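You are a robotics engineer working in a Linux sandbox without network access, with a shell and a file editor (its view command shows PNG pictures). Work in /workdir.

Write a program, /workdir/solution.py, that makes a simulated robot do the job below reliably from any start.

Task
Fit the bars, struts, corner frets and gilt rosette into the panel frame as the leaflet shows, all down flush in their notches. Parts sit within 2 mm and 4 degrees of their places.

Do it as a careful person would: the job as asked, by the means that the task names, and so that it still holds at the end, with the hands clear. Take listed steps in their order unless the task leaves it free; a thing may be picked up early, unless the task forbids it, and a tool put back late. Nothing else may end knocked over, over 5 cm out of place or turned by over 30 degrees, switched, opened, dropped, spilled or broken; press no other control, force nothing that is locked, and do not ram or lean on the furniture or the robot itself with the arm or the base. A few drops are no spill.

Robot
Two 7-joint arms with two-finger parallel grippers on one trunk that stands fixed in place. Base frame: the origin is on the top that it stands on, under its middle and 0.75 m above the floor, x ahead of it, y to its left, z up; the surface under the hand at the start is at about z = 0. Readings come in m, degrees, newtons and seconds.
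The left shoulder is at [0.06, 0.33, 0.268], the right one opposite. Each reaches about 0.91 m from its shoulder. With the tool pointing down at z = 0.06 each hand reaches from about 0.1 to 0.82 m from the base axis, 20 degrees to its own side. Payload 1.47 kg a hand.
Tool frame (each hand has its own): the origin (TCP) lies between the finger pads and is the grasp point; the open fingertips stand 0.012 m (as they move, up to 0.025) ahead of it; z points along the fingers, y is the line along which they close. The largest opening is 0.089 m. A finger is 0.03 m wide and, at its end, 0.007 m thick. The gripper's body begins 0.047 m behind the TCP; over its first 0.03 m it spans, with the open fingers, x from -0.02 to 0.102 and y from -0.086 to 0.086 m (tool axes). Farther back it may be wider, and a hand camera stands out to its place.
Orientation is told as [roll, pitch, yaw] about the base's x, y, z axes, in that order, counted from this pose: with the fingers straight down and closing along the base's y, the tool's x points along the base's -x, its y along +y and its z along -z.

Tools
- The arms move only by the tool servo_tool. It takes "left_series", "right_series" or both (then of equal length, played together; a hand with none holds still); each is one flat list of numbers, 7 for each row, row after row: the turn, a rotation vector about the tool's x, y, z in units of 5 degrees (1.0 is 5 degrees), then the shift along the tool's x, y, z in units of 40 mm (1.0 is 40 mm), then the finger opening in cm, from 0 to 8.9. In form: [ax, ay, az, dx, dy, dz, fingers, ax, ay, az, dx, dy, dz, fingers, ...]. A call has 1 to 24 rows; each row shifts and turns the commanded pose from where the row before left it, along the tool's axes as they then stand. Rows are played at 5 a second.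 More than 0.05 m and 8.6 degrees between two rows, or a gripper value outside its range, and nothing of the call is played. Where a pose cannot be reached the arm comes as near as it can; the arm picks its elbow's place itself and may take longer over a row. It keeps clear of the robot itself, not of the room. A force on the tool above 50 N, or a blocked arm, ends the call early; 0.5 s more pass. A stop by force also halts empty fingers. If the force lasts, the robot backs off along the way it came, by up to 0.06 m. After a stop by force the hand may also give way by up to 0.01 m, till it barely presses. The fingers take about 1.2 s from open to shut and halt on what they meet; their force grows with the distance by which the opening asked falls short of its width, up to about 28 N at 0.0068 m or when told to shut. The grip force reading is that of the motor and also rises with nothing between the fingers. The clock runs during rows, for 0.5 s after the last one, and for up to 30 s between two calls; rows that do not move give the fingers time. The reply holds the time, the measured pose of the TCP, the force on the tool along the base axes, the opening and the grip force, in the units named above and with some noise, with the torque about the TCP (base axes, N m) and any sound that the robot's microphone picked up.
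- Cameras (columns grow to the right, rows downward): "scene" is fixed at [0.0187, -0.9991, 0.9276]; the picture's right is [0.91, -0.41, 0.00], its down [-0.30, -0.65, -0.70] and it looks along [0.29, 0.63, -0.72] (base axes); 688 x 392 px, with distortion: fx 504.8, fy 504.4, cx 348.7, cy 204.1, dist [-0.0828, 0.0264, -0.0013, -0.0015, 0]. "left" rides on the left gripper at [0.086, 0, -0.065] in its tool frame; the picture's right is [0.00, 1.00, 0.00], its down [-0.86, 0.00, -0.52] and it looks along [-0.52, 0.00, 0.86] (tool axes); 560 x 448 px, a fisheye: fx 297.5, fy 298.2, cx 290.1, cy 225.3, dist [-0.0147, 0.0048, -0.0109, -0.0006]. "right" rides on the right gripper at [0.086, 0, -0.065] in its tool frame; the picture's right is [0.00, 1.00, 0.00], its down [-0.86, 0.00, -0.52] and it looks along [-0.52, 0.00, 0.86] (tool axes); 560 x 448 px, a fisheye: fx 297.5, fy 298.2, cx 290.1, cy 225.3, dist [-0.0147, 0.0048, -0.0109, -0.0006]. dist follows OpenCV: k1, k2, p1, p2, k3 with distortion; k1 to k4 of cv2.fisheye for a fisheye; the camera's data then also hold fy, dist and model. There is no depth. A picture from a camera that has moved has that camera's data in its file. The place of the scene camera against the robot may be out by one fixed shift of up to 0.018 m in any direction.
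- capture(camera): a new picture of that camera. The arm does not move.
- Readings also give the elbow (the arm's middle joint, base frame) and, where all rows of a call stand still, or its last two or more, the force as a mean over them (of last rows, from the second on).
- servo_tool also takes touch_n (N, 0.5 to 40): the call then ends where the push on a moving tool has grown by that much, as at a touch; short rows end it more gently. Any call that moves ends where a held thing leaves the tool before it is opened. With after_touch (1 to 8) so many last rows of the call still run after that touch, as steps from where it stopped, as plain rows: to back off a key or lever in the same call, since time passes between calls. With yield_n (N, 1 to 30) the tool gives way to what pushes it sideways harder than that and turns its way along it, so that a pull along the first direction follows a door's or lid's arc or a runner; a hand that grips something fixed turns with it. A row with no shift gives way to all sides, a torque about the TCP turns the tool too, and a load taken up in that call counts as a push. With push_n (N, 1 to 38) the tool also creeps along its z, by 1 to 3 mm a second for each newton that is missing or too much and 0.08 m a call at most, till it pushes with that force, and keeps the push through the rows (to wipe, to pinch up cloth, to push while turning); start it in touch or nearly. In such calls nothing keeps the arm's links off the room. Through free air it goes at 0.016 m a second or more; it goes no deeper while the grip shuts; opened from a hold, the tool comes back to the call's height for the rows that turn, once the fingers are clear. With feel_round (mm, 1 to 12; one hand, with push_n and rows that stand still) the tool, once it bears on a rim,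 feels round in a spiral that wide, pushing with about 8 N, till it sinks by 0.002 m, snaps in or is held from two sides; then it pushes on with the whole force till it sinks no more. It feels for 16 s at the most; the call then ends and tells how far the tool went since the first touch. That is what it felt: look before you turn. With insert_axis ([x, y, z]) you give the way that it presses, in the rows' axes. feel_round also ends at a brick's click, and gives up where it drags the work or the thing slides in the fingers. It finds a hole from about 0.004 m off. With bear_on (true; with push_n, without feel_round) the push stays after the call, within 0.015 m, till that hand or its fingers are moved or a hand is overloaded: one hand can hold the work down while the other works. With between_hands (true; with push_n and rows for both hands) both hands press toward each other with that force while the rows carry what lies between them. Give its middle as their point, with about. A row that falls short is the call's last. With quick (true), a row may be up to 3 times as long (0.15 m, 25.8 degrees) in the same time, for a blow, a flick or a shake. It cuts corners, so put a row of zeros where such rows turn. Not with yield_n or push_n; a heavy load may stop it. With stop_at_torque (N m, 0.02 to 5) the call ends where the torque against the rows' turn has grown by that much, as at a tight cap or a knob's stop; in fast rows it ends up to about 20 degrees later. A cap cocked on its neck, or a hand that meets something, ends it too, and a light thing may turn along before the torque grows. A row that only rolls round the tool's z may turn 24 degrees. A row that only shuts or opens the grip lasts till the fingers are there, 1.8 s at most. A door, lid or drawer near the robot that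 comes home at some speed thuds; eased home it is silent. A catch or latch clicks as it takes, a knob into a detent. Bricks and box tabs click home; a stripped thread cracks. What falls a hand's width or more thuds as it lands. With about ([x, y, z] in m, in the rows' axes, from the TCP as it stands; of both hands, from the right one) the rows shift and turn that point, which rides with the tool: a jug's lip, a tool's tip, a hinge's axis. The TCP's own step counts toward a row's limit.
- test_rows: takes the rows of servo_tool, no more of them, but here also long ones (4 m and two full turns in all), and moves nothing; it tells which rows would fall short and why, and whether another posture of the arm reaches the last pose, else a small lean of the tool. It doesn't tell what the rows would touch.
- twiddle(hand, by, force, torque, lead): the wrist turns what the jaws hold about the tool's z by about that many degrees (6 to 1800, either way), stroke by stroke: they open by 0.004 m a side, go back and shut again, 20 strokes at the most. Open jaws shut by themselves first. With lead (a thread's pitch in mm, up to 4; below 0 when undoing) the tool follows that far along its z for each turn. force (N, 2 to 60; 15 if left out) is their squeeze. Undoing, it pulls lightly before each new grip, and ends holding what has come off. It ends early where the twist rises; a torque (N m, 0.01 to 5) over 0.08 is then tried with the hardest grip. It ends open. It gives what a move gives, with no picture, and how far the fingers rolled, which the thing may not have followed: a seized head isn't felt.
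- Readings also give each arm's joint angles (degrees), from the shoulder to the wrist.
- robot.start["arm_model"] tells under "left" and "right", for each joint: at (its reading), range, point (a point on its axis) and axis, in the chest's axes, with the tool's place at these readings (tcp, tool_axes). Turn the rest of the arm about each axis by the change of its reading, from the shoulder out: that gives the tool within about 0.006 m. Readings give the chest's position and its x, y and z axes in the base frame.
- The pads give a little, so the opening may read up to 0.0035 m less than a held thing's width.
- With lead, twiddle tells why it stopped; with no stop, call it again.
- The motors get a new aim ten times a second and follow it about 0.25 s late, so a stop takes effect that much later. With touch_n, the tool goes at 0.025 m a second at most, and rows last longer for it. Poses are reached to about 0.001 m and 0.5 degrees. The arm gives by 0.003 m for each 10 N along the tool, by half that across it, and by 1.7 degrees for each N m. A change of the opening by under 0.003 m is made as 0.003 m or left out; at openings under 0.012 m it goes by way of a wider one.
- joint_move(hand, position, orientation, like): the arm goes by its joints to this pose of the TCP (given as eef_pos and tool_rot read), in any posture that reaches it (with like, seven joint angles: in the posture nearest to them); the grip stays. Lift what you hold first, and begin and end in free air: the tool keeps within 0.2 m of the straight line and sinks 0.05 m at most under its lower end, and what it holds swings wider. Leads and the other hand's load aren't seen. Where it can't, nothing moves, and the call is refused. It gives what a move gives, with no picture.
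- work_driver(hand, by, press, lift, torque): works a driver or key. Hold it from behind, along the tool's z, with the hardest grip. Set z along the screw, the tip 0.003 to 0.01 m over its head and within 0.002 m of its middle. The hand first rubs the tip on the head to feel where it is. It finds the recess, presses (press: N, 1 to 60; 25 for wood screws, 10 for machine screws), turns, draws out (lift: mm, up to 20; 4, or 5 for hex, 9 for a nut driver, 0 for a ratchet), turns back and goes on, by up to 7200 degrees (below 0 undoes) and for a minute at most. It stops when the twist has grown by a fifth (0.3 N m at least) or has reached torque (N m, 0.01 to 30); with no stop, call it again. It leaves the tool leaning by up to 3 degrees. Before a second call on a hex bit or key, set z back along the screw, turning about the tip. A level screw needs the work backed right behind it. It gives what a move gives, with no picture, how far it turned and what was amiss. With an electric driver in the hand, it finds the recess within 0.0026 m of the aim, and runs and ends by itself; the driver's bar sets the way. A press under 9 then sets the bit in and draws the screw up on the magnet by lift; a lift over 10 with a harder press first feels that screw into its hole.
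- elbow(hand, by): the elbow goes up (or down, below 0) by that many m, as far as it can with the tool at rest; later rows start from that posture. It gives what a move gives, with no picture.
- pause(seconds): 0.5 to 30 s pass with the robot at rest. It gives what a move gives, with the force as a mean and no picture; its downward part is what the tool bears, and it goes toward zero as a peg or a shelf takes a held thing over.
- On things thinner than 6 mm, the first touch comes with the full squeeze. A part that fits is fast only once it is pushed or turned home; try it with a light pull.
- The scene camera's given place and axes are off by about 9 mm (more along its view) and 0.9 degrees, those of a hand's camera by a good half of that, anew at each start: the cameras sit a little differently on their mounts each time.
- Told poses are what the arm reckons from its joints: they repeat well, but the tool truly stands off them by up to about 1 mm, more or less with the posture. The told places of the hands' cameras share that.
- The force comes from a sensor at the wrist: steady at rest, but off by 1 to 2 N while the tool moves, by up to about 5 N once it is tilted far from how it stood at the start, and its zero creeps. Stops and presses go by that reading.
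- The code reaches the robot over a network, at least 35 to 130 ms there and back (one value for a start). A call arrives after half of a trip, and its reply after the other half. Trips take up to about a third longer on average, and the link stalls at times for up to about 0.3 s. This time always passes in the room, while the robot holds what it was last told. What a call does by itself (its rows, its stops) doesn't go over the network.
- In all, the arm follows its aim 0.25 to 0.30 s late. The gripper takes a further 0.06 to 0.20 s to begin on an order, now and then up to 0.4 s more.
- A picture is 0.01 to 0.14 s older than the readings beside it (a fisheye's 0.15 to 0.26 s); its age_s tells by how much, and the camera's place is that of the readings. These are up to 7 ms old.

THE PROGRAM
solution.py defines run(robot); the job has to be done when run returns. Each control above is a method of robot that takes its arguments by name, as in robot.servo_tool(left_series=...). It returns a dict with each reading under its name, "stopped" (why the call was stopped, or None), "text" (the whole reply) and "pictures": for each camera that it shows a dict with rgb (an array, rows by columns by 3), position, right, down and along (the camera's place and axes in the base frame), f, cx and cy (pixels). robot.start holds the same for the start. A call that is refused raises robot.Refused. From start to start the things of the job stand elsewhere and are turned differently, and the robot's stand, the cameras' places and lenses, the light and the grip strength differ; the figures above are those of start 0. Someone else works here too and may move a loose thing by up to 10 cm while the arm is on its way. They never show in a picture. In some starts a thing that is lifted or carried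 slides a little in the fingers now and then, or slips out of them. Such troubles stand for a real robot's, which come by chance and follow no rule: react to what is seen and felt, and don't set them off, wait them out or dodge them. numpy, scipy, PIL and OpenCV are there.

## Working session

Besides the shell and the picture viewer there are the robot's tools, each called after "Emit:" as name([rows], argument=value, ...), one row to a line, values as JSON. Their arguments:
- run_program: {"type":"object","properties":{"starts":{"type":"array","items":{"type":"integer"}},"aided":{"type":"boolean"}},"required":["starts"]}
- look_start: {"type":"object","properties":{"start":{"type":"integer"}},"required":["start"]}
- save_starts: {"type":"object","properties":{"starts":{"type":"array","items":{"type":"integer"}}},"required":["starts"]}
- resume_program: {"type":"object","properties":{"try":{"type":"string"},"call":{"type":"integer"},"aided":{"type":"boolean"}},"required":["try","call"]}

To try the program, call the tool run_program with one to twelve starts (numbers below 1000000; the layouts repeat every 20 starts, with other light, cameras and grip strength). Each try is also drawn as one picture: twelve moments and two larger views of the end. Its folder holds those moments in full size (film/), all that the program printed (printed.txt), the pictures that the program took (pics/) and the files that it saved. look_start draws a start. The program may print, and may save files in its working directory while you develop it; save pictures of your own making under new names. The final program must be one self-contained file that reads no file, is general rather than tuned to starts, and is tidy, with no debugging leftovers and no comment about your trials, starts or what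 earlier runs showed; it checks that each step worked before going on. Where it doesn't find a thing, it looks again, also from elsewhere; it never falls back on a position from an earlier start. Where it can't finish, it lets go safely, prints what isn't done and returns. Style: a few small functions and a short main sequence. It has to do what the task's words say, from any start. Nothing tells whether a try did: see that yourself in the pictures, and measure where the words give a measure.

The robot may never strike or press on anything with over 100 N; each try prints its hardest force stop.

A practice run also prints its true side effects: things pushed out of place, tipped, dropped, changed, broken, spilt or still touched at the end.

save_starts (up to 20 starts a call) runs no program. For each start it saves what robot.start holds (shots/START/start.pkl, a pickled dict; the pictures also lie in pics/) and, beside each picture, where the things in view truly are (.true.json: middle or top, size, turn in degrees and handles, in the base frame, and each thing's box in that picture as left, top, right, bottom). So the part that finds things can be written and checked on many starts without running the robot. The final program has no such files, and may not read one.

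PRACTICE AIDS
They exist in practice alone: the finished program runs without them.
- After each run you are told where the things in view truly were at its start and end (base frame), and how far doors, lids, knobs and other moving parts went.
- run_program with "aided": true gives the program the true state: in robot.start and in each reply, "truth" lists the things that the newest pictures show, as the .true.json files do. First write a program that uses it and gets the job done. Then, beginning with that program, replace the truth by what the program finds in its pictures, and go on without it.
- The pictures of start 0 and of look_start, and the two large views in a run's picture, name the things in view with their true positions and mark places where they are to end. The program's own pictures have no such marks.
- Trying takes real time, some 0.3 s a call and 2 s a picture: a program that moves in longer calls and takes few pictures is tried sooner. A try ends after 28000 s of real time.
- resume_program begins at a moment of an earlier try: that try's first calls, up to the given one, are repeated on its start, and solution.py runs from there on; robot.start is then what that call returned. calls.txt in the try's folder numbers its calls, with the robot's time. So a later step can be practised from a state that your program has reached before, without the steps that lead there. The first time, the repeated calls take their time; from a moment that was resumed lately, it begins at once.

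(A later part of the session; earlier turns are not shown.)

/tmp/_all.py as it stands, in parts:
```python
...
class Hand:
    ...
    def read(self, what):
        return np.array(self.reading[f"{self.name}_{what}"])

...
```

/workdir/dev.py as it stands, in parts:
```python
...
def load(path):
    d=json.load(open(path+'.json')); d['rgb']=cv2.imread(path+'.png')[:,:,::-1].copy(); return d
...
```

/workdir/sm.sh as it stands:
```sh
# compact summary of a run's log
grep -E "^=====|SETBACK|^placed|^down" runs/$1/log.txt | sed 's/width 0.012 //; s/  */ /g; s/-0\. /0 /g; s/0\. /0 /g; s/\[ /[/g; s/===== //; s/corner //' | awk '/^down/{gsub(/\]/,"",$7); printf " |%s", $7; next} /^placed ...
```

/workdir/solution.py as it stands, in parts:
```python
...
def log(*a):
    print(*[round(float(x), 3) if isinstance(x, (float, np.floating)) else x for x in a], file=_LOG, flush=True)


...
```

```bash
cd /workdir; grep -v "   play" runs/015_start5/log.txt | grep -v "^left_\|^right_\|^back" | cut -c1-200 | sed 's/  */ /g'; grep "   play" runs/015_start5/log.txt | sed -n 4,16p | cut -c1-120
```

```text
 after elbow tcp [360.2 400.3 268.7] q [-21.1 -33.7 6.3 140.4 3.8 73.2 72.7] elbow [-49.1 281.9 541. ] t 17.1
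clock: 17.1
left hand out of reach, approached as far as the arm can: row 1
chest position: [-0.0001, -0.0001, 0.268]
chest axes: [[1.0, 0.0, 0.0], [0.0, 1.0, 0.0], [0.0, 0.0, 1.0]]
---- rad 0.218 lean 0 tw 0 [ 0. 0. -1.]
over tcp [248.7 439.3 109.3] q [-16.6 -47. -17. 174.1 -15.6 52.8 11.3] elbow [-117.1 293.1 505.1] t 19.7
 after elbow tcp [248.7 439.3 109.4] q [-25.4 -45.9 -5.9 174.4 -5.5 51.5 4. ] elbow [-99.1 259.8 508.9] t 20.7
near tcp [249.2 438.5 74.5] q [-25.5 -38.4 -6.4 177.6 -6.1 40.8 4.2] elbow [-69.9 275. 530.2] t 21.7
down tcp [248.8 438.9 45. ] q [-25.7 -29.2 -6.8 179.1 -6.7 30.1 4.2] elbow [-31. 293.2 548.9] t 22.6
---- rad 0.218 lean 0 tw 70 [ 0. 0. -1.]
over tcp [248.9 439.2 109.4] q [-38.8 -46.5 11.1 174.4 10.2 51.9 62.6] elbow [-72.1 211.1 507.1] t 26.4
 after elbow tcp [248.9 439.1 109.4] q [-38.7 -46.5 11.1 174.4 10.1 51.9 62.5] elbow [-72.1 211.1 507.1] t 27.2
near tcp [248.8 438.3 75.4] q [-38.2 -39. 12.1 177.4 11.4 41.5 62.6] elbow [-47.1 231.9 527.7] t 28.2
down tcp [248.8 439.2 45.3] q [-38.1 -29.6 12.7 178.9 12.2 30.6 62.3] elbow [-12.1 258.9 547.9] t 29.2
---- rad 0.218 lean 0 tw 140 [ 0. 0. -1.]
over tcp [249.1 439.4 110.5] q [-51.2 -49.5 26.1 173.6 24.1 55.1 122.3] elbow [-43. 166. 493.9] t 32.9
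 after elbow tcp [249. 439.4 110.2] q [-47.1 -48.2 21.2 173.9 19.6 53.8 125.5] elbow [-51.9 181.1 500. ] t 33.8
near tcp [248.4 438.9 75.5] q [-46.6 -40.3 23.3 176.8 22.1 43.5 125.2] elbow [-29.9 205. 522.9] t 34.8
down tcp [248. 438.7 45.2] q [-46.5 -30.5 25.1 178.3 24.1 32.3 124.8] elbow [ 1.8 236. 544.8] t 35.8
---- rad 0.218 lean 0 tw -70 [ 0. 0. -1.]
over tcp [249. 439. 110.6] q [ -9.6 -49. -25.3 173.6 -23.1 54.8 -53. ] elbow [-130.9 320. 495.8] t 43.7
 after elbow tcp [248.8 438.9 110.2] q [-13.2 -48. -21. 173.9 -19.2 53.7 -55.9] elbow [-124. 306.2 500. ] t 44.6
near tcp [249.3 439.4 75.8] q [-13.6 -39.9 -23. 176.6 -21.8 43.3 -55.7] elbow [-92. 314.1 524. ] t 45.6
down tcp [248.4 438.8 44.9] q [-14. -30.6 -24.9 178.5 -23.8 31.8 -55.4] elbow [-50.1 325.1 545. ] t 46.5
---- rad 0.218 lean 0 tw -140 [ 0. 0. -1.]
over tcp [248.8 438.9 110.2] q [ -0.3 -52.6 -35.8 172.7 -32.9 58.9 -115.2] elbow [-146.9 359.9 480.2] t 50.3
 after elbow tcp [248.8 439.1 110.1] q [ -20.2 -46.5 -12.3 174.1 -11.3 52.4 -131.5] elbow [-110.1 278.8 507.1] t 51.5
near tcp [249.5 439.3 75.5] q [ -20.3 -38.8 -14. 177.2 -13.3 41.6 -131.6] elbow [-78.8 292.1 528.1] t 52.4
down tcp [248.1 439. 45.2] q [ -20.4 -29.8 -15.1 178.9 -14.7 30.8 -131.2] elbow [-40. 307. 548.] t 53.4
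---- rad 0.207 lean 0 tw 0 [ 0. 0. -1.]
over tcp [239.1 433.2 110.8] q [-44.7 -52.1 18.9 175.8 18. 56.1 -12.9] elbow [-71. 177. 487.1] t 58.9
 after elbow tcp [239. 433. 110.7] q [-38.8 -51.1 11.4 176.1 11. 54.9 -7.8] elbow [-86.1 199. 492. ] t 59.9
near tcp [239.4 433.7 74.8] q [-38.1 -43. 12.7 179.4 12.3 43.4 -7.5] elbow [-61. 221. 516.9] t 60.9
down tcp [239.3 433.9 44.8] q [-37.7 -33.2 13.3 181.1 13.3 32. -7.6] elbow [-25.8 247.9 541.2] t 61.8
---- rad 0.207 lean 0 tw 70 [ 0. 0. -1.]
over tcp [239.7 433.6 110.5] q [-50. -53.5 25.6 175.3 24.1 57.6 52.3] elbow [-56.1 157.1 480.9] t 65.6
 after elbow tcp [239.5 433.6 110.2] q [-34.7 -50.3 6.2 176.2 5.8 54.1 65.6] elbow [-95. 215.8 495. ] t 66.7
near tcp [239.1 433.5 75.2] q [-34.5 -42.6 6.9 179.4 6.8 43.3 65.9] elbow [-67.9 234. 518.9] t 67.8
down tcp [239.4 434. 44.8] q [-34.3 -32.7 7.2 181. 7.4 31.7 65.3] elbow [-31.2 259.9 543. ] t 68.8
---- rad 0.207 lean 0 tw 140 [ 0. 0. -1.]
over tcp [239.3 433.3 109.9] q [-48.3 -52.8 23.3 175.5 22.3 56.9 124. ] elbow [-60.2 164.1 484. ] t 72.5
 after elbow tcp [239.1 433.1 109.7] q [-44. -51.7 18.1 175.9 17.4 55.7 127.6] elbow [-71.8 179.9 488.8] t 73.5
near tcp [239.5 434. 75.3] q [-43.3 -43.6 19.8 178.8 19.6 44.7 126.7] elbow [-49. 202.9 513.9] t 74.5
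down tcp [239.4 433.2 45.4] q [-42.8 -33.9 21.6 180.5 21.7 33.5 127. ] elbow [-16.9 232. 538.1] t 75.4
---- rad 0.207 lean 0 tw -70 [ 0. 0. -1.]
over tcp [239.2 433.7 109.9] q [ -7. -54.4 -29. 175.1 -27.6 58.7 -49.6] elbow [-152.9 329.8 475.9] t 83.3
 after elbow tcp [239. 433.5 110.2] q [-18.3 -51.3 -15. 175.9 -14.5 55.2 -59.3] elbow [-131.1 280.8 491. ] t 84.4
near tcp [239.8 433.5 75.9] q [-18.9 -43.4 -17. 178.9 -16.4 44.4 -59.4] elbow [-100.9 290.9 514.9] t 85.4
down tcp [238.9 433.8 45. ] q [-19.4 -33.5 -18.3 180.7 -18.3 32.9 -59.2] elbow [-58.9 305.9 540. ] t 86.3
---- rad 0.207 lean 0 tw -140 [ 0. 0. -1.]
over tcp [239.9 433.7 110.4] q [ -5.1 -55.2 -31.2 174.9 -29.5 59.5 -118.6] elbow [-156.1 338. 472. ] t 90.1
 after elbow tcp [239.4 433.4 110.3] q [ -17.3 -51.5 -16.4 175.9 -15.5 55.4 -129. ] elbow [-133. 285.1 489.9] t 91.1
near tcp [239.4 433.3 75.5] q [ -18.1 -43.8 -18.2 179.1 -18. 44.5 -128.3] elbow [-103.8 293.9 513.8] t 92.1
down tcp [238.3 433. 44.4] q [ -18.5 -33.9 -19.7 180.9 -20.1 32.9 -127.8] elbow [-62. 308. 538.9] t 93.1
---- rad 0.178 lean 12 tw 0 [-0.18 -0.1 -0.98]
over tcp [219.6 422.3 109.4] q [-43.9 -42. 15.6 170. 10.8 63.7 -9.4] elbow [-45. 209.9 519.9] t 99.0
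 after elbow tcp [219.5 422.3 109.3] q [-43.8 -42. 15.5 170. 10.8 63.7 -9.4] elbow [-45. 209.9 519.9] t 99.8
near tcp [219.6 421.5 74.2] q [-43.4 -35.7 17.1 173.3 11.9 53.7 -8.3] elbow [-23.9 228.9 535. ] t 100.8
down tcp [214.2 419.1 45.1] q [-43.3 -29.5 18. 176.1 12.6 44.9 -8.1] elbow [ -2.1 249. 547.8] t 101.8
---- rad 0.178 lean 12 tw 70 [-0.18 -0.1 -0.98]
over tcp [219.9 422.2 108.9] q [-57.5 -46.2 31. 169.6 22.2 66.4 51.1] elbow [-14.1 163. 503. ] t 105.5
 after elbow tcp [219.8 422.1 108.6] q [-44.1 -42.2 16. 170.2 11.2 63.5 60.4] elbow [-44.1 209.1 519.1] t 106.6
near tcp [219.3 422.3 74.9] q [-44.3 -35.5 17.5 173. 12.3 54.1 60.8] elbow [-20.9 229.1 536.1] t 107.6
down tcp [213.7 419. 45.2] q [-44. -29.7 18.4 176.1 13.2 45.2 60.7] elbow [ -1.9 247.1 547. ] t 108.5
---- rad 0.178 lean 12 tw 140 [-0.18 -0.1 -0.98]
over tcp [220. 422.6 109.1] q [-57.5 -45.7 30.9 169.3 21.8 66.4 121.8] elbow [-13. 165.1 505. ] t 112.3
 after elbow tcp [219.8 422.3 109.2] q [-44.8 -42.2 16.9 170. 11.6 63.8 130.5] elbow [-42. 207.2 519. ] t 113.3
near tcp [219.4 422. 74.8] q [-44.8 -36.1 18.3 173.4 13.1 54. 130.2] elbow [-21.9 225.1 533.9] t 114.3
down tcp [214.1 418.4 44.9] q [-44.6 -29.9 19.6 176.2 14.3 45.1 130.4] elbow [ -1.1 245.1 546.8] t 115.3
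---- rad 0.178 lean 12 tw -70 [-0.18 -0.1 -0.98]
over tcp [219.9 422.2 109.5] q [ -2.9 -45.8 -30.2 169.5 -21.7 66.4 -51.4] elbow [-120. 347.1 504.9] t 123.2
 after elbow tcp [219.9 422. 109.4] q [-19.3 -41.6 -11.9 170.2 -8.4 63.2 -62.6] elbow [-91. 288.9 521.1] t 124.3
near tcp [219.2 422.5 74.2] q [-19.2 -34.6 -13.6 173. -9.3 53.5 -63.2] elbow [-62.1 300.9 537.9] t 125.3
down tcp [214.4 419.3 45. ] q [-19.1 -28.5 -14.6 175.7 -10. 44.8 -63.2] elbow [-34.1 311.1 550. ] t 126.2
---- rad 0.178 lean 12 tw -140 [-0.18 -0.1 -0.98]
over tcp [219.6 421.4 109.2] q [ -4.4 -45.5 -28.6 169.7 -20.4 66. -122.8] elbow [-118. 341.1 506.1] t 130.0
 after elbow tcp [219.6 421.7 109. ] q [ -27.3 -41.1 -2.9 170.4 -2.1 62.7 -138.3] elbow [-76.8 262.1 522.8] t 131.2
near tcp [219. 422.7 74.2] q [ -27. -34.4 -3.9 173.4 -2.8 53. -138.3] elbow [-51. 278. 539.] t 132.2
down tcp [213.7 418.7 45.7] q [ -26.7 -28.8 -4.4 176.3 -3.1 44.5 -138. ] elbow [-26.9 291. 550.1] t 133.1
---- rad 0.15 lean 25 tw 0 [-0.37 -0.21 -0.91]
over tcp [201.1 411.3 106.9] q [-56.4 -33. 28.1 164. 13.1 71.9 -12.5] elbow [ 14. 216.1 539. ] t 139.0
 after elbow tcp [201.1 411.2 106.9] q [-47.4 -31.1 18.5 164.3 8.4 71. -8. ] elbow [ -1.1 239. 545. ] t 140.1
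near tcp [201.3 411.5 72.2] q [-47.7 -24.2 19.7 166.6 8.3 62. -7. ] elbow [ 23.2 261.9 555.8] t 141.0
down tcp [190.1 404.9 44.9] q [-47.5 -20.7 20.2 170.3 8.6 54.8 -6.5] elbow [ 35. 275.1 560. ] t 142.0
---- rad 0.15 lean 25 tw 70 [-0.37 -0.21 -0.91]
over tcp [201.1 411.4 106.6] q [-61.2 -34.8 33. 164. 15.9 72.6 54.8] elbow [ 21.9 201.2 533.9] t 145.7
 after elbow tcp [201.1 411.4 106.6] q [-55.2 -33. 26.7 164.2 12.6 71.7 58. ] elbow [ 10.9 218.1 539. ] t 146.7
near tcp [200.2 411.1 72.5] q [-55.9 -26.3 28.7 166.8 12.8 62.7 59.2] elbow [ 31. 242.1 550.9] t 147.7
down tcp [190. 404.8 45.5] q [-55.6 -22.3 29.9 170.2 13.1 55.6 59.7] elbow [ 43. 257.9 556. ] t 148.6
---- rad 0.15 lean 25 tw 140 [-0.37 -0.21 -0.91]
over tcp [200.9 411.2 106.9] q [-68.4 -37.9 40.7 163.7 20.4 74.3 120.3] elbow [ 36.9 179. 524. ] t 152.3
 after elbow tcp [200.9 411.2 106.7] q [-35.6 -29.9 6. 164.5 2.7 70.3 137.5] elbow [-19.1 267.1 548.1] t 153.7
near tcp [200.2 411. 72.6] q [-36. -23.7 6.6 167. 2.8 61.6 137.7] elbow [ 7. 283.9 557.1] t 154.7
down tcp [190. 405. 45.3] q [-36. -19.8 6.9 170.4 2.9 54.5 137.9] elbow [ 23. 295. 560.7] t 155.6
---- rad 0.15 lean 25 tw -70 [-0.37 -0.21 -0.91]
over tcp [201.4 411.9 107.9] q [ 3.8 -35.4 -35.9 163.5 -17.2 73.4 -53.3] elbow [-73.1 370. 531. ] t 163.6
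 after elbow tcp [201.5 412.1 107.9] q [-13.9 -30.6 -17.2 163.9 -7.6 71.1 -62.6] elbow [-46.9 319. 545.8] t 164.7
near tcp [200.4 411.2 72. ] q [-13.2 -24.3 -18.6 166.8 -8. 61.9 -63.6] elbow [-16.8 328.9 556.1] t 165.7
down tcp [189.8 405. 45.2] q [-13.1 -20.8 -19.4 170.4 -8.3 54.8 -63.9] elbow [ -0. 334. 559.9] t 166.6
---- rad 0.15 lean 25 tw -140 [-0.37 -0.21 -0.91]
over tcp [200.8 411.5 107.2] q [ 0.3 -34.4 -32.2 164. -15.3 72.5 -125.4] elbow [-69.1 359. 534.9] t 170.6
 after elbow tcp [200.6 411.5 107.1] q [ -5.6 -32.7 -25.9 164.2 -12.1 71.7 -128.6] elbow [-60. 341.1 540.2] t 171.5
near tcp [201.2 411.1 72.8] q [ -4.6 -25.9 -28.3 166.6 -12.2 62.6 -129.4] elbow [-28.2 347.8 552. ] t 172.5
down tcp [190.4 404.5 45.2] q [ -4.5 -22.2 -29.6 170.2 -12.7 55.4 -129.9] elbow [-10.1 350.9 557. ] t 173.4
   play 11 {} [360.1 400.4 268.5] err [ 0.1  0.4 -1.5] [-0.2  0.  -0.3] F [-0.3  0.  -0.2] [-0.01 -0.03  0.  ] 0.0888 16
   play 9 {} [248.7 439.3 109.3] err [-0.09  0.3  -0.7 ] [-0.05  0.09 -0.  ] F [0.2 0.2 0.2] [-0.02  0.04  0.01] 0.0888 
   play 2 {} [249.2 438.5  74.5] err [ 0.41 -0.5  -0.5 ] [ 0.05 -0.09  0.1 ] F [-0.1  0.5 -0.3] [-0.07 -0.02  0.01] 0.08
   play 2 {} [248.8 438.9  45. ] err [ 0.01 -0.1   0.  ] [ 0.05 -0.09  0.1 ] F [0.2 0.3 0. ] [-0.03  0.02  0.01] 0.0888 
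   play 3 {} [248.5 439.2 105.2] err [-0.29  0.2   0.2 ] [ 0.1  -0.17  0.1 ] F [-0.3  0.2  0. ] [-0.02 -0.03  0.01] 0.08
   play 10 {} [248.9 439.2 109.4] err [ 0.11  0.2  -0.6 ] [ 0.12 -0.08 -0.1 ] F [ 0.1  0.2 -0.3] [-0.02  0.02  0.  ] 0.0
   play 2 {} [248.8 438.3  75.4] err [ 0.01 -0.7   0.4 ] [ 0.1   0.02 -0.2 ] F [0.  0.6 0. ] [-0.09 -0.01  0.  ] 0.0888 
   play 2 {} [248.8 439.2  45.3] err [0.01 0.2  0.3 ] [ 0.1   0.02 -0.2 ] F [0.3 0.  0. ] [-0.01  0.04  0.  ] 0.0888 29.
   play 3 {} [248.1 439.2 104.8] err [-0.69  0.2  -0.2 ] [-0.3  -0.05  0.3 ] F [-0.2  0.1 -0.1] [ 0.   -0.04  0.  ] 0.08
   play 10 {} [249.1 439.4 110.5] err [0.31 0.4  0.5 ] [ 0.06 -0.21  0.1 ] F [-0.2  0.4  0. ] [-0.05 -0.02  0.  ] 0.0888
   play 2 {} [248.4 438.9  75.5] err [-0.39 -0.1   0.5 ] [-0.2   0.03  0.1 ] F [ 0.1  0.4 -0.2] [-0.06  0.02  0.  ] 0.08
   play 2 {} [248.  438.7  45.2] err [-0.79 -0.3   0.2 ] [-0.2   0.03  0.1 ] F [-0.3  0.   0.1] [-0.01 -0.03  0.  ] 0.08
   play 3 {} [248.7 438.8 105.3] err [-0.09 -0.2   0.3 ] [ 0.31  0.05 -0.  ] F [-0.4  0.3 -0.2] [-0.04 -0.05  0.  ] 0.08
```

```bash
cd /workdir; sh sm.sh 013_start72; echo; awk '/   play/{ if (match($0,/F \[[^]]*\]/)) { s=substr($0,RSTART+3,RLENGTH-4); n=split(s,a," "); if ((a[1]^2+a[2]^2)>1.5) print NR": "substr($0,1,170) } }' runs/013_start72/log.txt | sed 's/  */ /g' | tail -22; python3 -c "
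import pickle,numpy as np
for k in range(20):
    try: s=pickle.load(open(f'shots/{k}/start.pkl','rb'))
    except: continue
    print(k,s['left_joint angles'],s['right_joint angles'],np.round(s['left_eef_pos'],2),np.round(s['right_eef_pos'],2))
"
```

```text
notched bar seat cost 0.339 open 0.024 lift 0.0 tips [-21. 0 -5.] [0 0 -1.] at [347.39 308.98 21. ] [0 0 1.] t 56.0 |4.18 |0.24 => -0.0
notched bar seat cost 0.48 open 0.024 lift 0.0 tips [-21. 0 -5.] [0 0 -1.] at [347.37 209.04 21. ] [0 0 1.] t 105.7 |-0.69 => 0.1
bridging bar seat cost 0.557 open 0.024 lift 0.0 tips [15. 0 -5.] [0 0 -1.] at [337.87 259.07 21. ] [0 0 1.] t 132.9 |6.87 |0.72 => 0.1
bridging bar seat cost 1.306 open 0.024 lift 0.0 tips [15. 0 -5.] [0 0 -1.] at [361.16 377.94 21. ] [0 0 1.] t 165.1 |-0.23 => 0.1
SETBACK the left hand finds no strut to take 8.3
strut seat cost 0.414 open 0.024 lift 0.0 tips [0 0 -5.] [0 0 -1.] at [370.08 -315.86 21. ] [0 0 1.] t 239.0 |0.35 => -0.1
strut seat cost 0.295 open 0.024 lift 0.0 tips [0 0 -5.] [0 0 -1.] at [435.06 -343.97 21. ] [0 0 1.] t 280.6 |-0.08 => -0.1
strut seat cost 0.972 open 0.024 lift 0.0 tips [0 0 -5.] [0 0 -1.] at [442.83 -156.06 21. ] [0 0 1.] t 308.3 |7.59 |0.39 => 0.1
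strut seat cost 1.46 open 0.024 lift 0.0 tips [0 0 -2.] [0 0 -1.] at [442.57 -205.99 21. ] [0 0 1.] t 342.5 |9.25 |1.74 => 0.2
fret seat cost 6.674 open 0.024 lift 0.005 tips [23.5 0 4.5] [0 0 -1.] at [299.4 -143.14 21. ] [0 0 1.] t 375.1 |9.6 |7.9 |5.08 => 0.4
fret seat cost 6.724 open 0.024 lift 0.005 tips [0 23.5 4.5] [0 0 -1.] at [352.94 -231.39 21. ] [0 0 1.] t 419.6 |7.57 |4.27 => 0.2
fret seat cost 6.531 open 0.024 lift 0.005 tips [0 27.76 2.65] [0 0.38 -0.93] at [169.86 -104.92 19.76] [-0.11 -0.38 0.92] t 455.4 |7.57 |5.31 => -0.1
fret SHIFT cost 4.897 open 0.024 lift 0.0 tips [0 22.15 -1.86] [0 -0.21 -0.98] at [243.34 -358.22 21. ] [0 0 1.] t 489.7
SETBACK the fingers missed the fret 501.4
SETBACK the right hand fell short of its goal 503.2
fret SHIFT cost 5.407 open 0.024 lift 0.0 tips [0 25.65 -1.86] [0 -0.21 -0.98] at [243.35 -358.18 21. ] [0 0 1.] t 546.4
SETBACK the fingers missed the fret 566.5
SETBACK the right hand fell short of its goal 568.3
fret SHIFT cost 5.639 open 0.024 lift 0.0 tips [0 25.65 -1.86] [0 -0.21 -0.98] at [243.23 -358.04 21. ] [0 0 1.] t 611.4
SETBACK the fingers missed the fret 630.8
SETBACK the right hand fell short of its goal 632.7
fret SHIFT cost 5.147 open 0.024 lift 0.0 tips [0 22.15 -1.86] [0 -0.21 -0.98] at [243.16 -358.05 21. ] [0 0 1.] t 675.6
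SETBACK the fingers missed the fret 696.7
SETBACK the right hand fell short of its goal 698.5

122: play 20 {} [354.1 66.4 48.5] err [-0.12 0.16 0. ] [ 0.23 0.13 -0.09] F [-2.5 0.3 0.6] [-0.03 0. -0.01] 0.0119 154.6 
291: play 8 {'touch_n': 8} [417.9 23.8 58.4] err [0.06 0.2 5.1 ] [-0.2 0.1 -0. ] F [-0.5 -1.3 1.8] [ 0.05 -0.06 -0.04] 0.0 341.1 stopped in row 8 (right hand): the for
344: play 20 {} [440.9 103.3 63.3] err [-0.61 0.12 2. ] [-0.08 -0.01 -0.12] F [-1.7 -0.9 2.5] [-0.02 0.06 -0.03] 0.0119 403.3 
410: play 20 {} [240.4 103.4 56.2] err [-1.52 0.59 0.8 ] [0.09 0.21 0.09] F [-2.4 1.3 1.2] [0.03 0.06 0.01] 0.0119 479.4 
414: play 1 {} [241.5 102.6 55.9] err [ 1.1 -0.8 1.57] [ 0.09 0.21 -0.01] F [ 0.3 -1.4 3. ] [ 0.06 0.02 -0.03] 0.018 481.3 
0 [31.6, 14.2, 12.0, 99.0, -3.2, 67.1, -135.5] [-66.6, -21.7, 37.6, 123.5, 13.4, 74.5, 145.1] [ 0.46 -0.04  0.23] [ 0.42 -0.48  0.29]
1 [61.2, -22.5, -22.7, 122.6, -8.7, 78.6, -138.3] [77.3, -37.4, -43.6, 121.0, -24.8, 88.2, -138.9] [0.37 0.12 0.32] [ 0.4  -0.23  0.34]
2 [41.8, -7.3, -12.4, 115.6, -1.6, 71.7, -150.0] [-58.7, -13.0, 45.3, 116.9, 9.7, 72.6, 163.0] [0.45 0.12 0.28] [ 0.49 -0.4   0.29]
3 [26.6, 8.6, 14.1, 91.1, -2.2, 80.6, -139.1] [-52.0, -40.1, 23.7, 126.9, 15.2, 90.7, 146.8] [ 0.46 -0.    0.32] [ 0.34 -0.41  0.36]
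4 [38.8, -14.3, -1.4, 119.6, -0.3, 74.8, -142.4] [-69.8, -22.4, 50.0, 125.7, 18.0, 70.0, 151.7] [0.38 0.08 0.3 ] [ 0.45 -0.42  0.26]
5 [49.0, -16.6, -10.9, 115.3, -3.1, 81.0, -141.1] [79.2, -31.4, -50.3, 130.6, -24.8, 72.3, -138.6] [0.38 0.1  0.34] [ 0.42 -0.2   0.25]
6 [28.9, 1.1, 5.1, 110.5, -0.1, 68.4, -145.9] [61.6, -44.7, -42.8, 130.5, -28.6, 86.1, -149.5] [0.46 0.06 0.26] [ 0.39 -0.32  0.3 ]
7 [27.9, 7.4, 11.7, 97.1, -1.5, 75.6, -140.2] [72.2, -46.8, -39.7, 125.4, -27.8, 93.5, -139.3] [0.46 0.01 0.3 ] [ 0.37 -0.28  0.34]
8 [25.6, 11.0, 17.2, 89.2, -3.3, 80.3, -136.9] [-69.2, -23.1, 38.0, 129.1, 14.9, 70.1, 141.4] [ 0.46 -0.02  0.32] [ 0.41 -0.5   0.26]
9 [40.2, -9.5, 0.1, 115.7, 0.0, 73.8, -139.7] [73.8, -33.5, -62.2, 124.1, -30.4, 75.3, -155.5] [0.39 0.05 0.3 ] [ 0.47 -0.34  0.26]
10 [32.5, -10.3, 6.7, 117.2, 1.2, 73.1, -141.4] [73.4, -43.3, -44.5, 131.9, -29.0, 83.1, -138.3] [0.39 0.06 0.29] [ 0.39 -0.25  0.29]
11 [61.5, -26.1, -23.8, 125.1, -10.5, 79.3, -138.2] [58.4, -27.9, -21.3, 121.7, -9.8, 84.6, -139.8] [0.36 0.14 0.32] [ 0.36 -0.16  0.35]
12 [39.9, -11.8, -13.3, 120.2, -2.9, 71.4, -152.1] [77.2, -37.3, -45.3, 125.4, -25.6, 83.6, -138.5] [0.44 0.15 0.28] [ 0.4  -0.23  0.31]
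13 [15.9, 9.7, 20.9, 90.8, -3.5, 80.2, -142.9] [67.8, -38.6, -51.5, 129.8, -29.9, 78.3, -150.1] [0.49 0.03 0.32] [ 0.43 -0.31  0.27]
14 [39.8, -9.7, 0.1, 117.7, 0.1, 72.1, -140.1] [62.0, -37.8, -24.8, 125.4, -14.8, 89.7, -138.0] [0.39 0.05 0.29] [ 0.34 -0.2   0.36]
15 [61.1, -23.8, -22.3, 117.3, -8.8, 84.9, -138.7] [73.8, -43.8, -41.3, 125.0, -27.3, 90.8, -138.9] [0.37 0.13 0.35] [ 0.38 -0.26  0.33]
16 [12.6, 26.3, 28.9, 80.2, -12.9, 76.6, -138.1] [-61.1, -28.6, 37.6, 121.4, 17.1, 82.4, 150.6] [ 0.55 -0.    0.26] [ 0.42 -0.41  0.33]
17 [28.6, 2.0, 6.4, 94.1, -0.3, 83.8, -144.8] [-84.6, -16.8, 24.6, 122.2, 7.2, 73.3, 117.0] [0.46 0.05 0.35] [ 0.28 -0.66  0.29]
18 [27.2, -6.1, 2.1, 114.7, 0.2, 71.4, -150.8] [78.9, -34.5, -46.1, 123.1, -24.3, 83.0, -138.5] [0.45 0.11 0.28] [ 0.41 -0.21  0.31]
19 [26.7, -1.4, 5.6, 112.2, 0.1, 69.2, -147.7] [72.2, -45.4, -43.0, 131.4, -29.1, 85.7, -138.6] [0.46 0.08 0.27] [ 0.38 -0.26  0.3 ]
```

```bash
cd /workdir; sh sm.sh 013_start64; n=$(grep -n "^down lift 5.0 at .* 5.87" runs/013_start64/log.txt | head -1 | cut -d: -f1); sed -n "$((n-12)),$((n+14))p" runs/013_start64/log.txt | sed 's/  */ /g' | cut -c1-200; grep -B6 -A3 "fell short" runs/013_start65/log.txt runs/013_start63/log.txt | sed 's/  */ /g; s/runs.013_start//; s/.log.txt//' | cut -c1-260
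```

```text
notched bar seat cost 0.387 open 0.024 lift 0.0 tips [-21. 0 -5.] [0 0 -1.] at [397.33 258.58 21. ] [0 0 1.] t 49.8 |0.45 => 0.2
notched bar seat cost 0.504 open 0.024 lift 0.0 tips [21. 0 -5.] [0 0 -1.] at [397.53 158.45 21. ] [0 0 1.] t 85.3 |-0.49 => 0.2
bridging bar seat cost 0.527 open 0.024 lift 0.0 tips [-15. 0 -5.] [0 0 -1.] at [387.62 208.66 21. ] [0 0 1.] t 112.5 |-0.27 => 0.5
bridging bar seat cost 0.65 open 0.024 lift 0.0 tips [15. 0 -5.] [0 0 -1.] at [407.2 308.64 21. ] [0 0 1.] t 138.7 |-0.07 => 0.5
SETBACK the left hand finds no strut to take 3.2
strut seat cost 0.802 open 0.024 lift 0.0 tips [0 0 -5.] [0 0 -1.] at [499.25 -322.85 21. ] [0 0 1.] t 210.4 |7.43 |0.13 => 0.4
strut seat cost 1.279 open 0.024 lift 0.0 tips [0 0 -2.] [0 0 -1.] at [493.3 -206.08 21. ] [0 0 1.] t 258.8 |7.12 |0.11 => 0.6
strut seat cost 1.801 open 0.024 lift 0.0 tips [0 0 -5.] [0 0 -1.] at [486.28 -263.18 21. ] [0 0 1.] t 292.4 |7.16 |0.87 => 0.7
strut seat cost 5.998 open 0.024 lift 0.0 tips [0 0 -5.] [0 0 -1.] at [533.7 -389.94 21. ] [0 0 1.] t 323.0 |15.35 |0.35 => 0.5
fret seat cost 6.214 open 0.024 lift 0.005 tips [23.5 0 4.5] [0 0 -1.] at [403.46 -281.35 21. ] [0 0 1.] t 355.6 |7.63 |5.87 => 6.3
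SETBACK the fret does not sit flush 392.7
fret seat cost 6.688 open 0.024 lift 0.005 tips [0 23.5 4.5] [0 0 -1.] at [373.49 -386.6 21. ] [0 0 1.] t 434.6 |7.35 |5.39 => 0.2
fret seat cost 6.976 open 0.024 lift 0.005 tips [23.5 0 4.5] [0 0 -1.] at [355.3 -218.95 21. ] [0 0 1.] t 488.3 |4. => 0.3
fret seat cost 8.196 open 0.024 lift 0.005 tips [0 23.5 4.5] [0 0.08 -1. ] at [308.81 -104.8 28.61] [0 0.13 0.99] t 518.4 |4.19 => 0.3
fret seat cost 11.666 open 0.024 lift 0.005 tips [27.85 0 2.69] [0.42 0 -0.91] at [236.24 -253.46 21. ] [0 0 1.] t 545.0 |5.99 => 0.5
rosette seat cost 5.717 width 0.037 open 0.049 lift 0.0 tips [0 0 11.] [0 0 -1.] at [267.72 -397.91 21. ] [0 0 1.] t 574.2
SETBACK the fingers missed the rosette 585.3
SETBACK the right hand fell short of its goal 587.1
rosette seat cost 6.789 width 0.037 open 0.049 lift 0.0 tips [0 0 13.] [0 0 -1.] at [266.93 -397.28 21. ] [0 0 1.] t 628.7
SETBACK the fingers missed the rosette 650.9
SETBACK the right hand fell short of its goal 652.5
rosette seat cost 5.646 width 0.037 open 0.049 lift 0.0 tips [0 0 13.] [0 0 -1.] at [267.61 -397.59 21. ] [0 0 1.] t 697.0
SETBACK the fingers missed the rosette 720.0
SETBACK the right hand fell short of its goal 721.6
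rosette seat cost 4.929 width 0.037 open 0.049 lift 0.0 tips [0 0 11.] [0 0 -1.] at [267.59 -397.64 21. ] [0 0 1.] t 765.1
SETBACK the fingers missed the rosette 787.1
SETBACK the right hand fell short of its goal 789.1
 play 8 {} [ 285.7 -104.9 94.2] err [-0.28 0.5 0.2 ] [ 0.1 -0. 0.03] F [-0.1 -0.1 0.2] [ 0.02 -0.01 0.01] 0.012 374.2 
held [-0.49 0.87 -0.05] [-0.01 0.05 -0.04] 0.75 62 frame [-0.43 -0.04 -0.1 ] [ 0. -0.01 -0.05] 0.703
 shot 58 held
 play 3 {} [ 286.1 -104. 78.4] err [0.1 0.47 0.43] [ 0.09 -0.05 0.02] F [-0.2 0.3 0.3] [-0.05 -0.02 0.01] 0.012 375.6 
held [-0.06 0.29 0.03] [ 0.01 -0.07 -0.02] 0.781 62 frame [ 0.35 0.43 -0.13] [ 0.02 -0.01 -0.07] 0.727
 shot 59 held
 play 2 {} [ 286.9 -103.1 76.3] err [0.63 0.51 0.34] [0.1 0.02 0.11] F [-0.1 0.2 0.2] [-0.03 -0.01 0.01] 0.012 376.7 
 play 6 {'touch_n': 4} [ 286.7 -104. 62.6] err [ 0.43 -0.39 4.14] [-0. 0.02 0.11] F [-0.5 -0.2 0.3] [-0.04 -0.01 -0.01] 0.012 378.6 stopped in row 6 (right hand): the force on the tool changed by as m
down lift 5.0 at [-0.42 0.34 7.63]
 play 20 {} [ 286.6 -103.6 62.5] err [0.33 0.01 2.9 ] [-0. 0.12 0.11] F [ 0.7 -5.8 8.4] [-0.13 0.07 0.07] 0.012 383.2 
 rubbed [ 0.33 0.01 -7.54] cmd 4.637 [ 0.7 -5.8 8.4]
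 play 1 {'touch_n': 4} [ 286.3 -103.3 60.8] err [0.03 0.31 2.34] [-0.2 -0.08 0.21] F [-2. -1.7 4.9] [-0.19 -0.03 -0.01] 0.012 384.0 
down lift 5.0 at [-0.07 -0.29 5.87]
 play 1 {} [ 286.3 -103.2 60.7] err [0.03 0.41 2.24] [-0.2 -0.08 0.21] F [0. 0.3 0. ] [-0.05 0.02 0.01] 0.0192 385.6 
 play 3 {} [ 286.4 -103.4 78.9] err [ 0.13 -0.1 -0.68] [ 0.4 0.16 -0.4 ] F [-0.4 0.2 0.1] [-0.04 -0.04 0.01] 0.0192 386.8 
 play 2 {} [ 286.4 -103.5 86. ] err [ 0.09 -0.16 -0.3 ] [ 0.27 0.11 -0.26] F [-0.2 0.3 0.2] [-0.04 0. 0.01] 0.0192 387.7 
 play 2 {} [ 300.1 -113.9 82.3] err [-0.53 0.12 -0. ] [ 0.1 0.1 -0.2] F [-0.1 0.1 0.3] [-0.02 0. 0.01] 0.0 388.7 
 play 1 {} [ 299.9 -113.9 82.3] err [-0.63 0.09 -0. ] [ 0.08 0.08 -0.16] F [-0.2 0.2 0.2] [-0.03 -0.01 0.01] 0.0 389.5 
 play 8 {'touch_n': 8} [ 300.7 -113.6 64.6] err [ 0.07 0.42 11.3 ] [ 0. 0. -0.2] F [-0.6 0.1 1.5] [-0.05 -0.03 0.01] 0.0 391.4 stopped in row 7 (right hand): the force on the tool changed by as much a
 play 3 {} [ 300.3 -114.2 104.3] err [-0.4 -0.6 0. ] [ 0.1 -0. 0. ] F [-0.1 0.1 0.1] [-0.02 0. 0. ] 0.0 392.7 
placed height 6.3 [-1.18 0.14 0. ] [ 0. -0. -3.13] 0.305
 shot 60 placed
SETBACK the corner fret does not sit flush 392.7
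 play 3 {} [ 300.9 -114.1 144.6] err [ 0.4 -0.2 0.3] [ 0.05 -0. 0. ] F [-0.2 0.1 0.3] [-0.02 -0.01 0. ] 0.0 393.9 
 play 16 {} [400. 1.2 279.3] err [ 0. 1.2 -0.7] [-0. 0.09 0.25] F [ 0. 0.2 -0.3] [-0.06 -0.01 0.02] 0.0885 397.7 
 play 24 {} [390.9 -50.3 200.9] err [ 0.46 0.15 -0.45] [-0.16 -0.01 -0.01] F [-0.3 -0.1 0.4] [-0.01 -0.03 -0.01] 0.0887 403.2 
 play 6 {} [389.2 -61. 184.4] err [ 0.75 0.02 -0.6 ] [ 0. 0.28 -0.04] F [-0.3 0.2 0.4] [-0.05 -0.02 -0.01] 0.0885 405.0 
65-pick notched bar moved [ 0.13 0.11 -0. ] [ 0. -0. 0.03] 0.777 252 [(0.56, 32), (0.81, 220)]
65- shot 13 pick
65- play 2 {} [418.4 308. 71.2] err [-0.24 -0.86 0.2 ] [-0. 0.1 -0.17] F [-0.8 -0.7 0.1] [ 0.09 -0.13 0. ] 0.0241 74.3 
65- play 8 {'touch_n': 5} [418.9 309.1 40.7] err [ 0.26 0.24 -0.3 ] [-0. 0.1 -0.17] F [-0.2 -0.6 -0.5] [ 0.08 -0.03 0. ] 0.0241 76.5 
65- play 1 {} [419. 309.1 40.8] err [ 0.31 0.2 -0.15] [ 0. -0.02 -0.14] F [-0.2 -0.5 -0.3] [ 0.07 -0.04 0. ] 0.0119 78.0 
65- play 3 {} [418.7 308.4 75.2] err [-0.04 -0.54 0.38] [ 0. -0.01 -0.12] F [-0.5 -0.4 -0.3] [ 0.04 -0.07 0. ] 0.0 79.5 stopped in row 3 (left hand): the held thing left the tool; the commanded pose is now the 
65:SETBACK the left hand fell short of its goal 79.5
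65- play 1 {} [418.6 308.4 75. ] err [-0.1 0. -0.2] [ 0. 0. -0.] F [-0.5 -0.3 -0.1] [ 0.03 -0.08 0. ] 0.0 80.4 
65- play 5 {} [418.6 308.5 144.4] err [-0.05 0.1 0.1 ] [ 0. 0. -0.] F [-0.7 -0.8 -0.4] [ 0.11 -0.11 -0.01] 0.0 82.0 
65- play 16 {} [400.4 -0.3 280. ] err [ 0.4 -0.3 0. ] [-0.1 0.27 -0.06] F [-0.4 -0.8 0.1] [ 0.08 -0.06 -0.03] 0.0886 85.9 
--
63- play 3 {} [ 241.7 -204.6 77.3] err [-0.23 0.26 0.55] [ 0.11 -0.01 -0.02] F [-0.6 0.1 0.3] [-0.02 -0.09 0.01] 0.0192 420.4 
63- play 2 {} [ 241.5 -204.7 86.5] err [-0.35 0.07 0.75] [ 0.08 -0.01 -0.02] F [-0.5 0.3 0.1] [-0.04 -0.07 0.01] 0.0192 421.4 
63- play 3 {} [ 251.5 -214.2 82.8] err [ 0.4 -0.11 0.5 ] [-0.2 0.1 -0.09] F [-0.4 0.2 0.2] [-0.03 -0.04 0. ] 0.0 423.2 
63- play 1 {} [ 251.5 -214.2 82.8] err [ 0.32 -0.09 0.4 ] [-0.16 0.18 -0.08] F [-0.3 0.1 0.2] [-0.02 -0.03 0. ] 0.0 424.1 
63- play 8 {'touch_n': 8} [ 251.6 -214.1 81.6] err [ 0.5 -0.01 28.3 ] [-0.2 0.2 -0.09] F [-0.5 0.4 0.3] [-0.06 -0.07 0. ] 0.0 424.9 
63- play 4 {} [ 251.3 -214.4 128.5] err [ 0.11 -0.31 24.2 ] [-0.17 0.07 0.02] F [-0.5 0.4 0.1] [-0.06 -0.08 0.01] 0.0 426.3 
63:SETBACK the right hand fell short of its goal 426.3
63- play 2 {} [ 251.1 -214.3 144.1] err [-0.2 0.1 -0.2] [ 0. 0. -0.1] F [-0.2 0.2 0.3] [-0.03 -0.02 0. ] 0.0 427.3 
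63- play 16 {} [400. 0.1 280. ] err [0. 0.1 0. ] [-0.1 0.09 0.05] F [-0.2 0.6 0.3] [-0.08 -0.03 0.03] 0.0888 431.1 
63- play 24 {} [ 349.8 -132.7 200.7] err [ 0.31 0.67 -0.68] [ 0.13 -0.31 0.42] F [-0.2 0.2 0.2] [-0.02 -0.02 0.01] 0.0888 436.6 
```

```bash
cd /workdir; cat > t21.py <<'EOF'
import re,glob,sys
for f in sorted(glob.glob(sys.argv[1]+'*/log.txt')):
    L=open(f).read().split('\n'); last=None
    for i,l in enumerate(L):
        if l.startswith('down'):
            F=re.search(r'F \[([^]]*)\]',L[i-1]).group(1).split()
            last=(l.split()[2], l.split('at')[1].strip(), F, 'stop' if 'stopped' in L[i-1] else '-', 'rub' if 'rubbed' in L[i-2] else '')
            if 'rubbed' in L[i-2]: last+= (L[i-2].split('rubbed')[1],)
        if l.startswith('placed') and last and (float(last[0])>0.5 or max(abs(float(x)) for x in last[2])>2):
            print(f[9:17], re.sub(r'\s+',' ',' '.join(map(str,last))).replace("'",''), '=>', l.split()[2])
EOF
python3 t21.py runs/013
```

```text
start60/ 0.0 [-0.24 -0.22 -0.25] [0.1, -0.1, 2.1] -  => 0.2
start60/ 0.0 [-0.1 -0.37 -0.13] [-0.2, -1., 2.1] -  => 0.3
start60/ 0.0 [-0.2 -0.48 -0.66] [-0.6, 0.6, 3.] - rub [ 0.33 -0.55 -5.5 ] cmd 5.107 [-0.5 -0.7 0. ] => 0.3
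start60/ 0.0 [0.13 0.37 0.05] [-0.1, -2.1, 3.1] - rub [-0.42 -0.28 -5.44] cmd 4.845 [-0.4 -2.8 0.8] => -0.1
start60/ 5.0 [-0.19 -0.06 4.93] [-2.3, -2.6, 4.9] - rub [ 0.03 0.25 -4.87] cmd 3.967 [-2.4 -2.5 4.9] => -0.0
start60/ 5.0 [ 0.04 -0.41 5.06] [-0.3, 0.2, 0.3] stop rub [-0. 0.36 -7.06] cmd 6.458 [0.1 0.2 0. ] => 0.2
start60/ 5.0 [-0.13 -0.01 5.57] [-0.2, -0.4, 0.3] stop rub [ 0.02 -0.07 -5.58] cmd 4.978 [ 0. -0.1 0. ] => 0.2
start60/ 1.0 [-0.63 -0.01 1.97] [-0.5, -0.3, 0.2] stop  => 0.1
start63/ 0.0 [ 0.33 0.12 -0.36] [1.2, -2.2, 1.2] -  => -0.0
start63/ 5.0 [-0.16 -0.18 5.45] [-0.6, -0.5, 0.3] stop rub [ 0.33 0.14 -5.52] cmd 4.122 [-0.8 -1.8 3.2] => -0.2
start63/ 4.0 [-0.31 -1.71 4.49] [-0.6, -0.4, 0.3] stop rub [-2.82 -0.71 -4.53] cmd 5.33 [-0.6 -0.6 0.1] => -0.0
start63/ 5.0 [ 0.07 -1.43 4.74] [-0.1, 0.6, 0.7] stop rub [-1.04 0.13 -5.4 ] cmd 5.284 [-0.4 0.7 0.3] => 0.3
start63/ 0.0 [-0.44 0.45 3.76] [-1.3, 4.8, 1.5] stop rub [ 1. 0.11 -3.54] cmd 0.87 [-2.5 5.2 7.8] => 0.1
start64/ 0.0 [-0.31 0.17 0.45] [-0.1, -1.1, 2.4] -  => 0.2
start64/ 0.0 [-0.52 -0.22 0.11] [-0.6, -0.4, 2.4] - rub [-0.67 0.12 -4.72] cmd 4.114 [0.3 0.5 0.1] => 0.6
start64/ 5.0 [-0.07 -0.29 5.87] [-2., -1.7, 4.9] - rub [ 0.33 0.01 -7.54] cmd 4.637 [ 0.7 -5.8 8.4] => 6.3
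start64/ 5.0 [-0.12 -0.35 5.39] [0., 0.4, 0.6] stop rub [-0.28 -0.07 -5.41] cmd 4.406 [-0.2 -1.1 3.4] => 0.2
start64/ 5.0 [0.58 0.06 4. ] [-0.3, -0.6, 2.4] -  => 0.3
start64/ 5.0 [ 0.07 -0.59 4.19] [-0.3, 0.2, 0.6] stop  => 0.3
start64/ 5.0 [-0.2 -0.24 5.99] [0., 0.5, 0.] stop  => 0.5
start65/ 0.0 [-0.3 -0.25 0.28] [-2., -0.7, 3.4] - rub [-0.04 -0.15 -3.29] cmd 3.491 [-1.7 -1. -0.2] => -0.0
start65/ 5.0 [0.23 0.37 4.82] [-1.1, -0.7, 0.6] stop rub [-0.37 0.5 -5.27] cmd 4.868 [-0.4 -0.1 -0.1] => 0.3
start65/ 5.0 [-0.17 0.56 5.49] [-0.3, 0.3, 1.] stop  => 0.3
start65/ 5.0 [-0.17 -0.61 5.16] [-2.1, -3.4, 3.8] - rub [-0.74 -0.36 -5.28] cmd 4.78 [-1.9 -2.5 1.9] => 0.4
start65/ 5.0 [-0.96 -0.19 4.95] [-0.2, 0.1, 0.9] stop rub [ 0.77 -0.08 -6.58] cmd 6.069 [ 0. 0.6 -0.1] => 0.5
start67/ 0.0 [-0.06 -0.33 -0.51] [0.2, 1., 2.4] - rub [ 0.09 0.26 -4.6 ] cmd 3.596 [1.2 1.5 0.3] => -0.4
start67/ 0.0 [ 0.23 -0.08 -0.37] [2.1, -0.3, 2.] -  => -0.1
start67/ 0.0 [-0.16 -0.37 -0.43] [0.1, 0.9, 3.5] -  => -0.3
start67/ 5.0 [-0.05 -0.22 4.71] [-0.3, -0.1, 1.9] - rub [ 0.22 -0.32 -4.91] cmd 4.81 [ 0.7 -0.1 -0.1] => 0.4
start67/ 5.0 [-0.15 0.16 5.62] [-0.3, -0.4, 0.1] stop rub [-0.26 0.08 -5.52] cmd 5.02 [-1.4 -1.6 2.8] => 0.3
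start67/ 5.0 [0.77 0.3 4.94] [0.8, 0.1, 0.8] stop  => 0.3
start67/ 5.0 [ 0.51 -0.08 5.51] [0.1, -0.2, 0.4] stop rub [-0.03 -0.5 -5.7 ] cmd 5.397 [ 0.3 -0.3 -0.1] => 0.5
start72/ 0.0 [ 0.12 0.22 -0.69] [-0.1, -0.6, 2.7] -  => 0.1
start72/ 5.0 [-0.71 0.19 5.08] [-1., 0., 0.2] stop rub [ 0.09 -0.08 -5.5 ] cmd 4.899 [-1.2 -0.1 0.4] => 0.4
start72/ 5.0 [ 0.44 -0. 4.27] [-0.1, -0.2, -0.2] - rub [ 0.1 -0.41 -5.46] cmd 4.558 [ 0.4 -0.6 0.3] => 0.2
start72/ 5.0 [0.63 1.71 5.31] [-0.9, -0.1, 3.2] - rub [-3.44 -0.58 -4.4 ] cmd 4.573 [-2.4 1.3 1.2] => -0.1
start78/ 0.0 [-0.1 0.26 0.2 ] [-0.3, -0.6, 3.1] -  => 0.1
start78/ 0.0 [-0.67 0.08 0.2 ] [-0.4, -0.8, 3.1] -  => 0.5
start78/ 0.0 [-0.28 0.08 -0.44] [-0.3, -0.5, 2.6] -  => 0.2
start78/ 0.0 [ 0.26 -0.09 0.1 ] [1.4, -0.2, 2.9] - rub [ 0.38 0.02 -4.62] cmd 4.02 [2.4 0.3 0.5] => -0.0
start78/ 0.0 [-0.31 -0.35 -0.08] [-0.2, -1.1, 2.5] - rub [-0.14 0.23 -4.69] cmd 4.188 [ 1.1 -0.2 -0.1] => -0.3
start78/ 5.0 [ 0.48 -0.13 4.96] [0.3, 0.4, 0.1] stop rub [ 0.24 -0.35 -5.5 ] cmd 5.105 [ 0. -1.1 2.3] => 0.3
start78/ 5.0 [0.02 0.13 4.5 ] [0.3, 0.2, 0.2] stop  => 0.2
start78/ 5.0 [0.13 0.27 4.55] [0., 0., 0.5] stop  => -0.0
start78/ 5.0 [-0.79 0.2 5.68] [0.1, -0.5, 0.] stop rub [ 0.21 -0.62 -6.46] cmd 5.759 [-0.3 -1.4 -0.1] => 0.2
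start79/ 0.0 [ 0.01 0.14 -0.45] [-0.2, -0.9, 2.1] - rub [ 0. 0.05 -4.57] cmd 3.874 [ 0.1 -0.7 -0.2] => -0.0
start79/ 0.0 [-0.52 0.27 0.36] [0.9, -0.2, 2.3] -  => -0.1
start79/ 0.0 [-0.62 0.65 0.23] [-1.3, -3.4, 2.4] - rub [-0.1 -0.4 -0.53] cmd 0.329 [-0.8 -2.9 0.5] => -0.0
start79/ 5.0 [-0.2 0.17 4.06] [0., -0.6, 0.1] stop rub [-0.12 -0.43 -5.01] cmd 4.313 [ 0.6 -1. 0.2] => 0.1
start79/ 5.0 [ 0.15 -0.3 5.2 ] [0.4, -0.1, -0.1] stop rub [ 0.29 -0.09 -5.15] cmd 4.653 [ 0.4 -0.6 -0.4] => 0.2
start79/ 5.0 [-0.22 0.02 4.3 ] [-1.6, -1.1, 0.9] - rub [-0.1 -0.43 -5.14] cmd 4.142 [ 0.4 -0.2 -0.4] => -0.2
start79/ 5.0 [-0.17 0.53 5.28] [0.4, -0.4, 2.1] - rub [ 0.45 0.38 -5.55] cmd 4.846 [ 0. 2.4 -0.7] => 0.2
```

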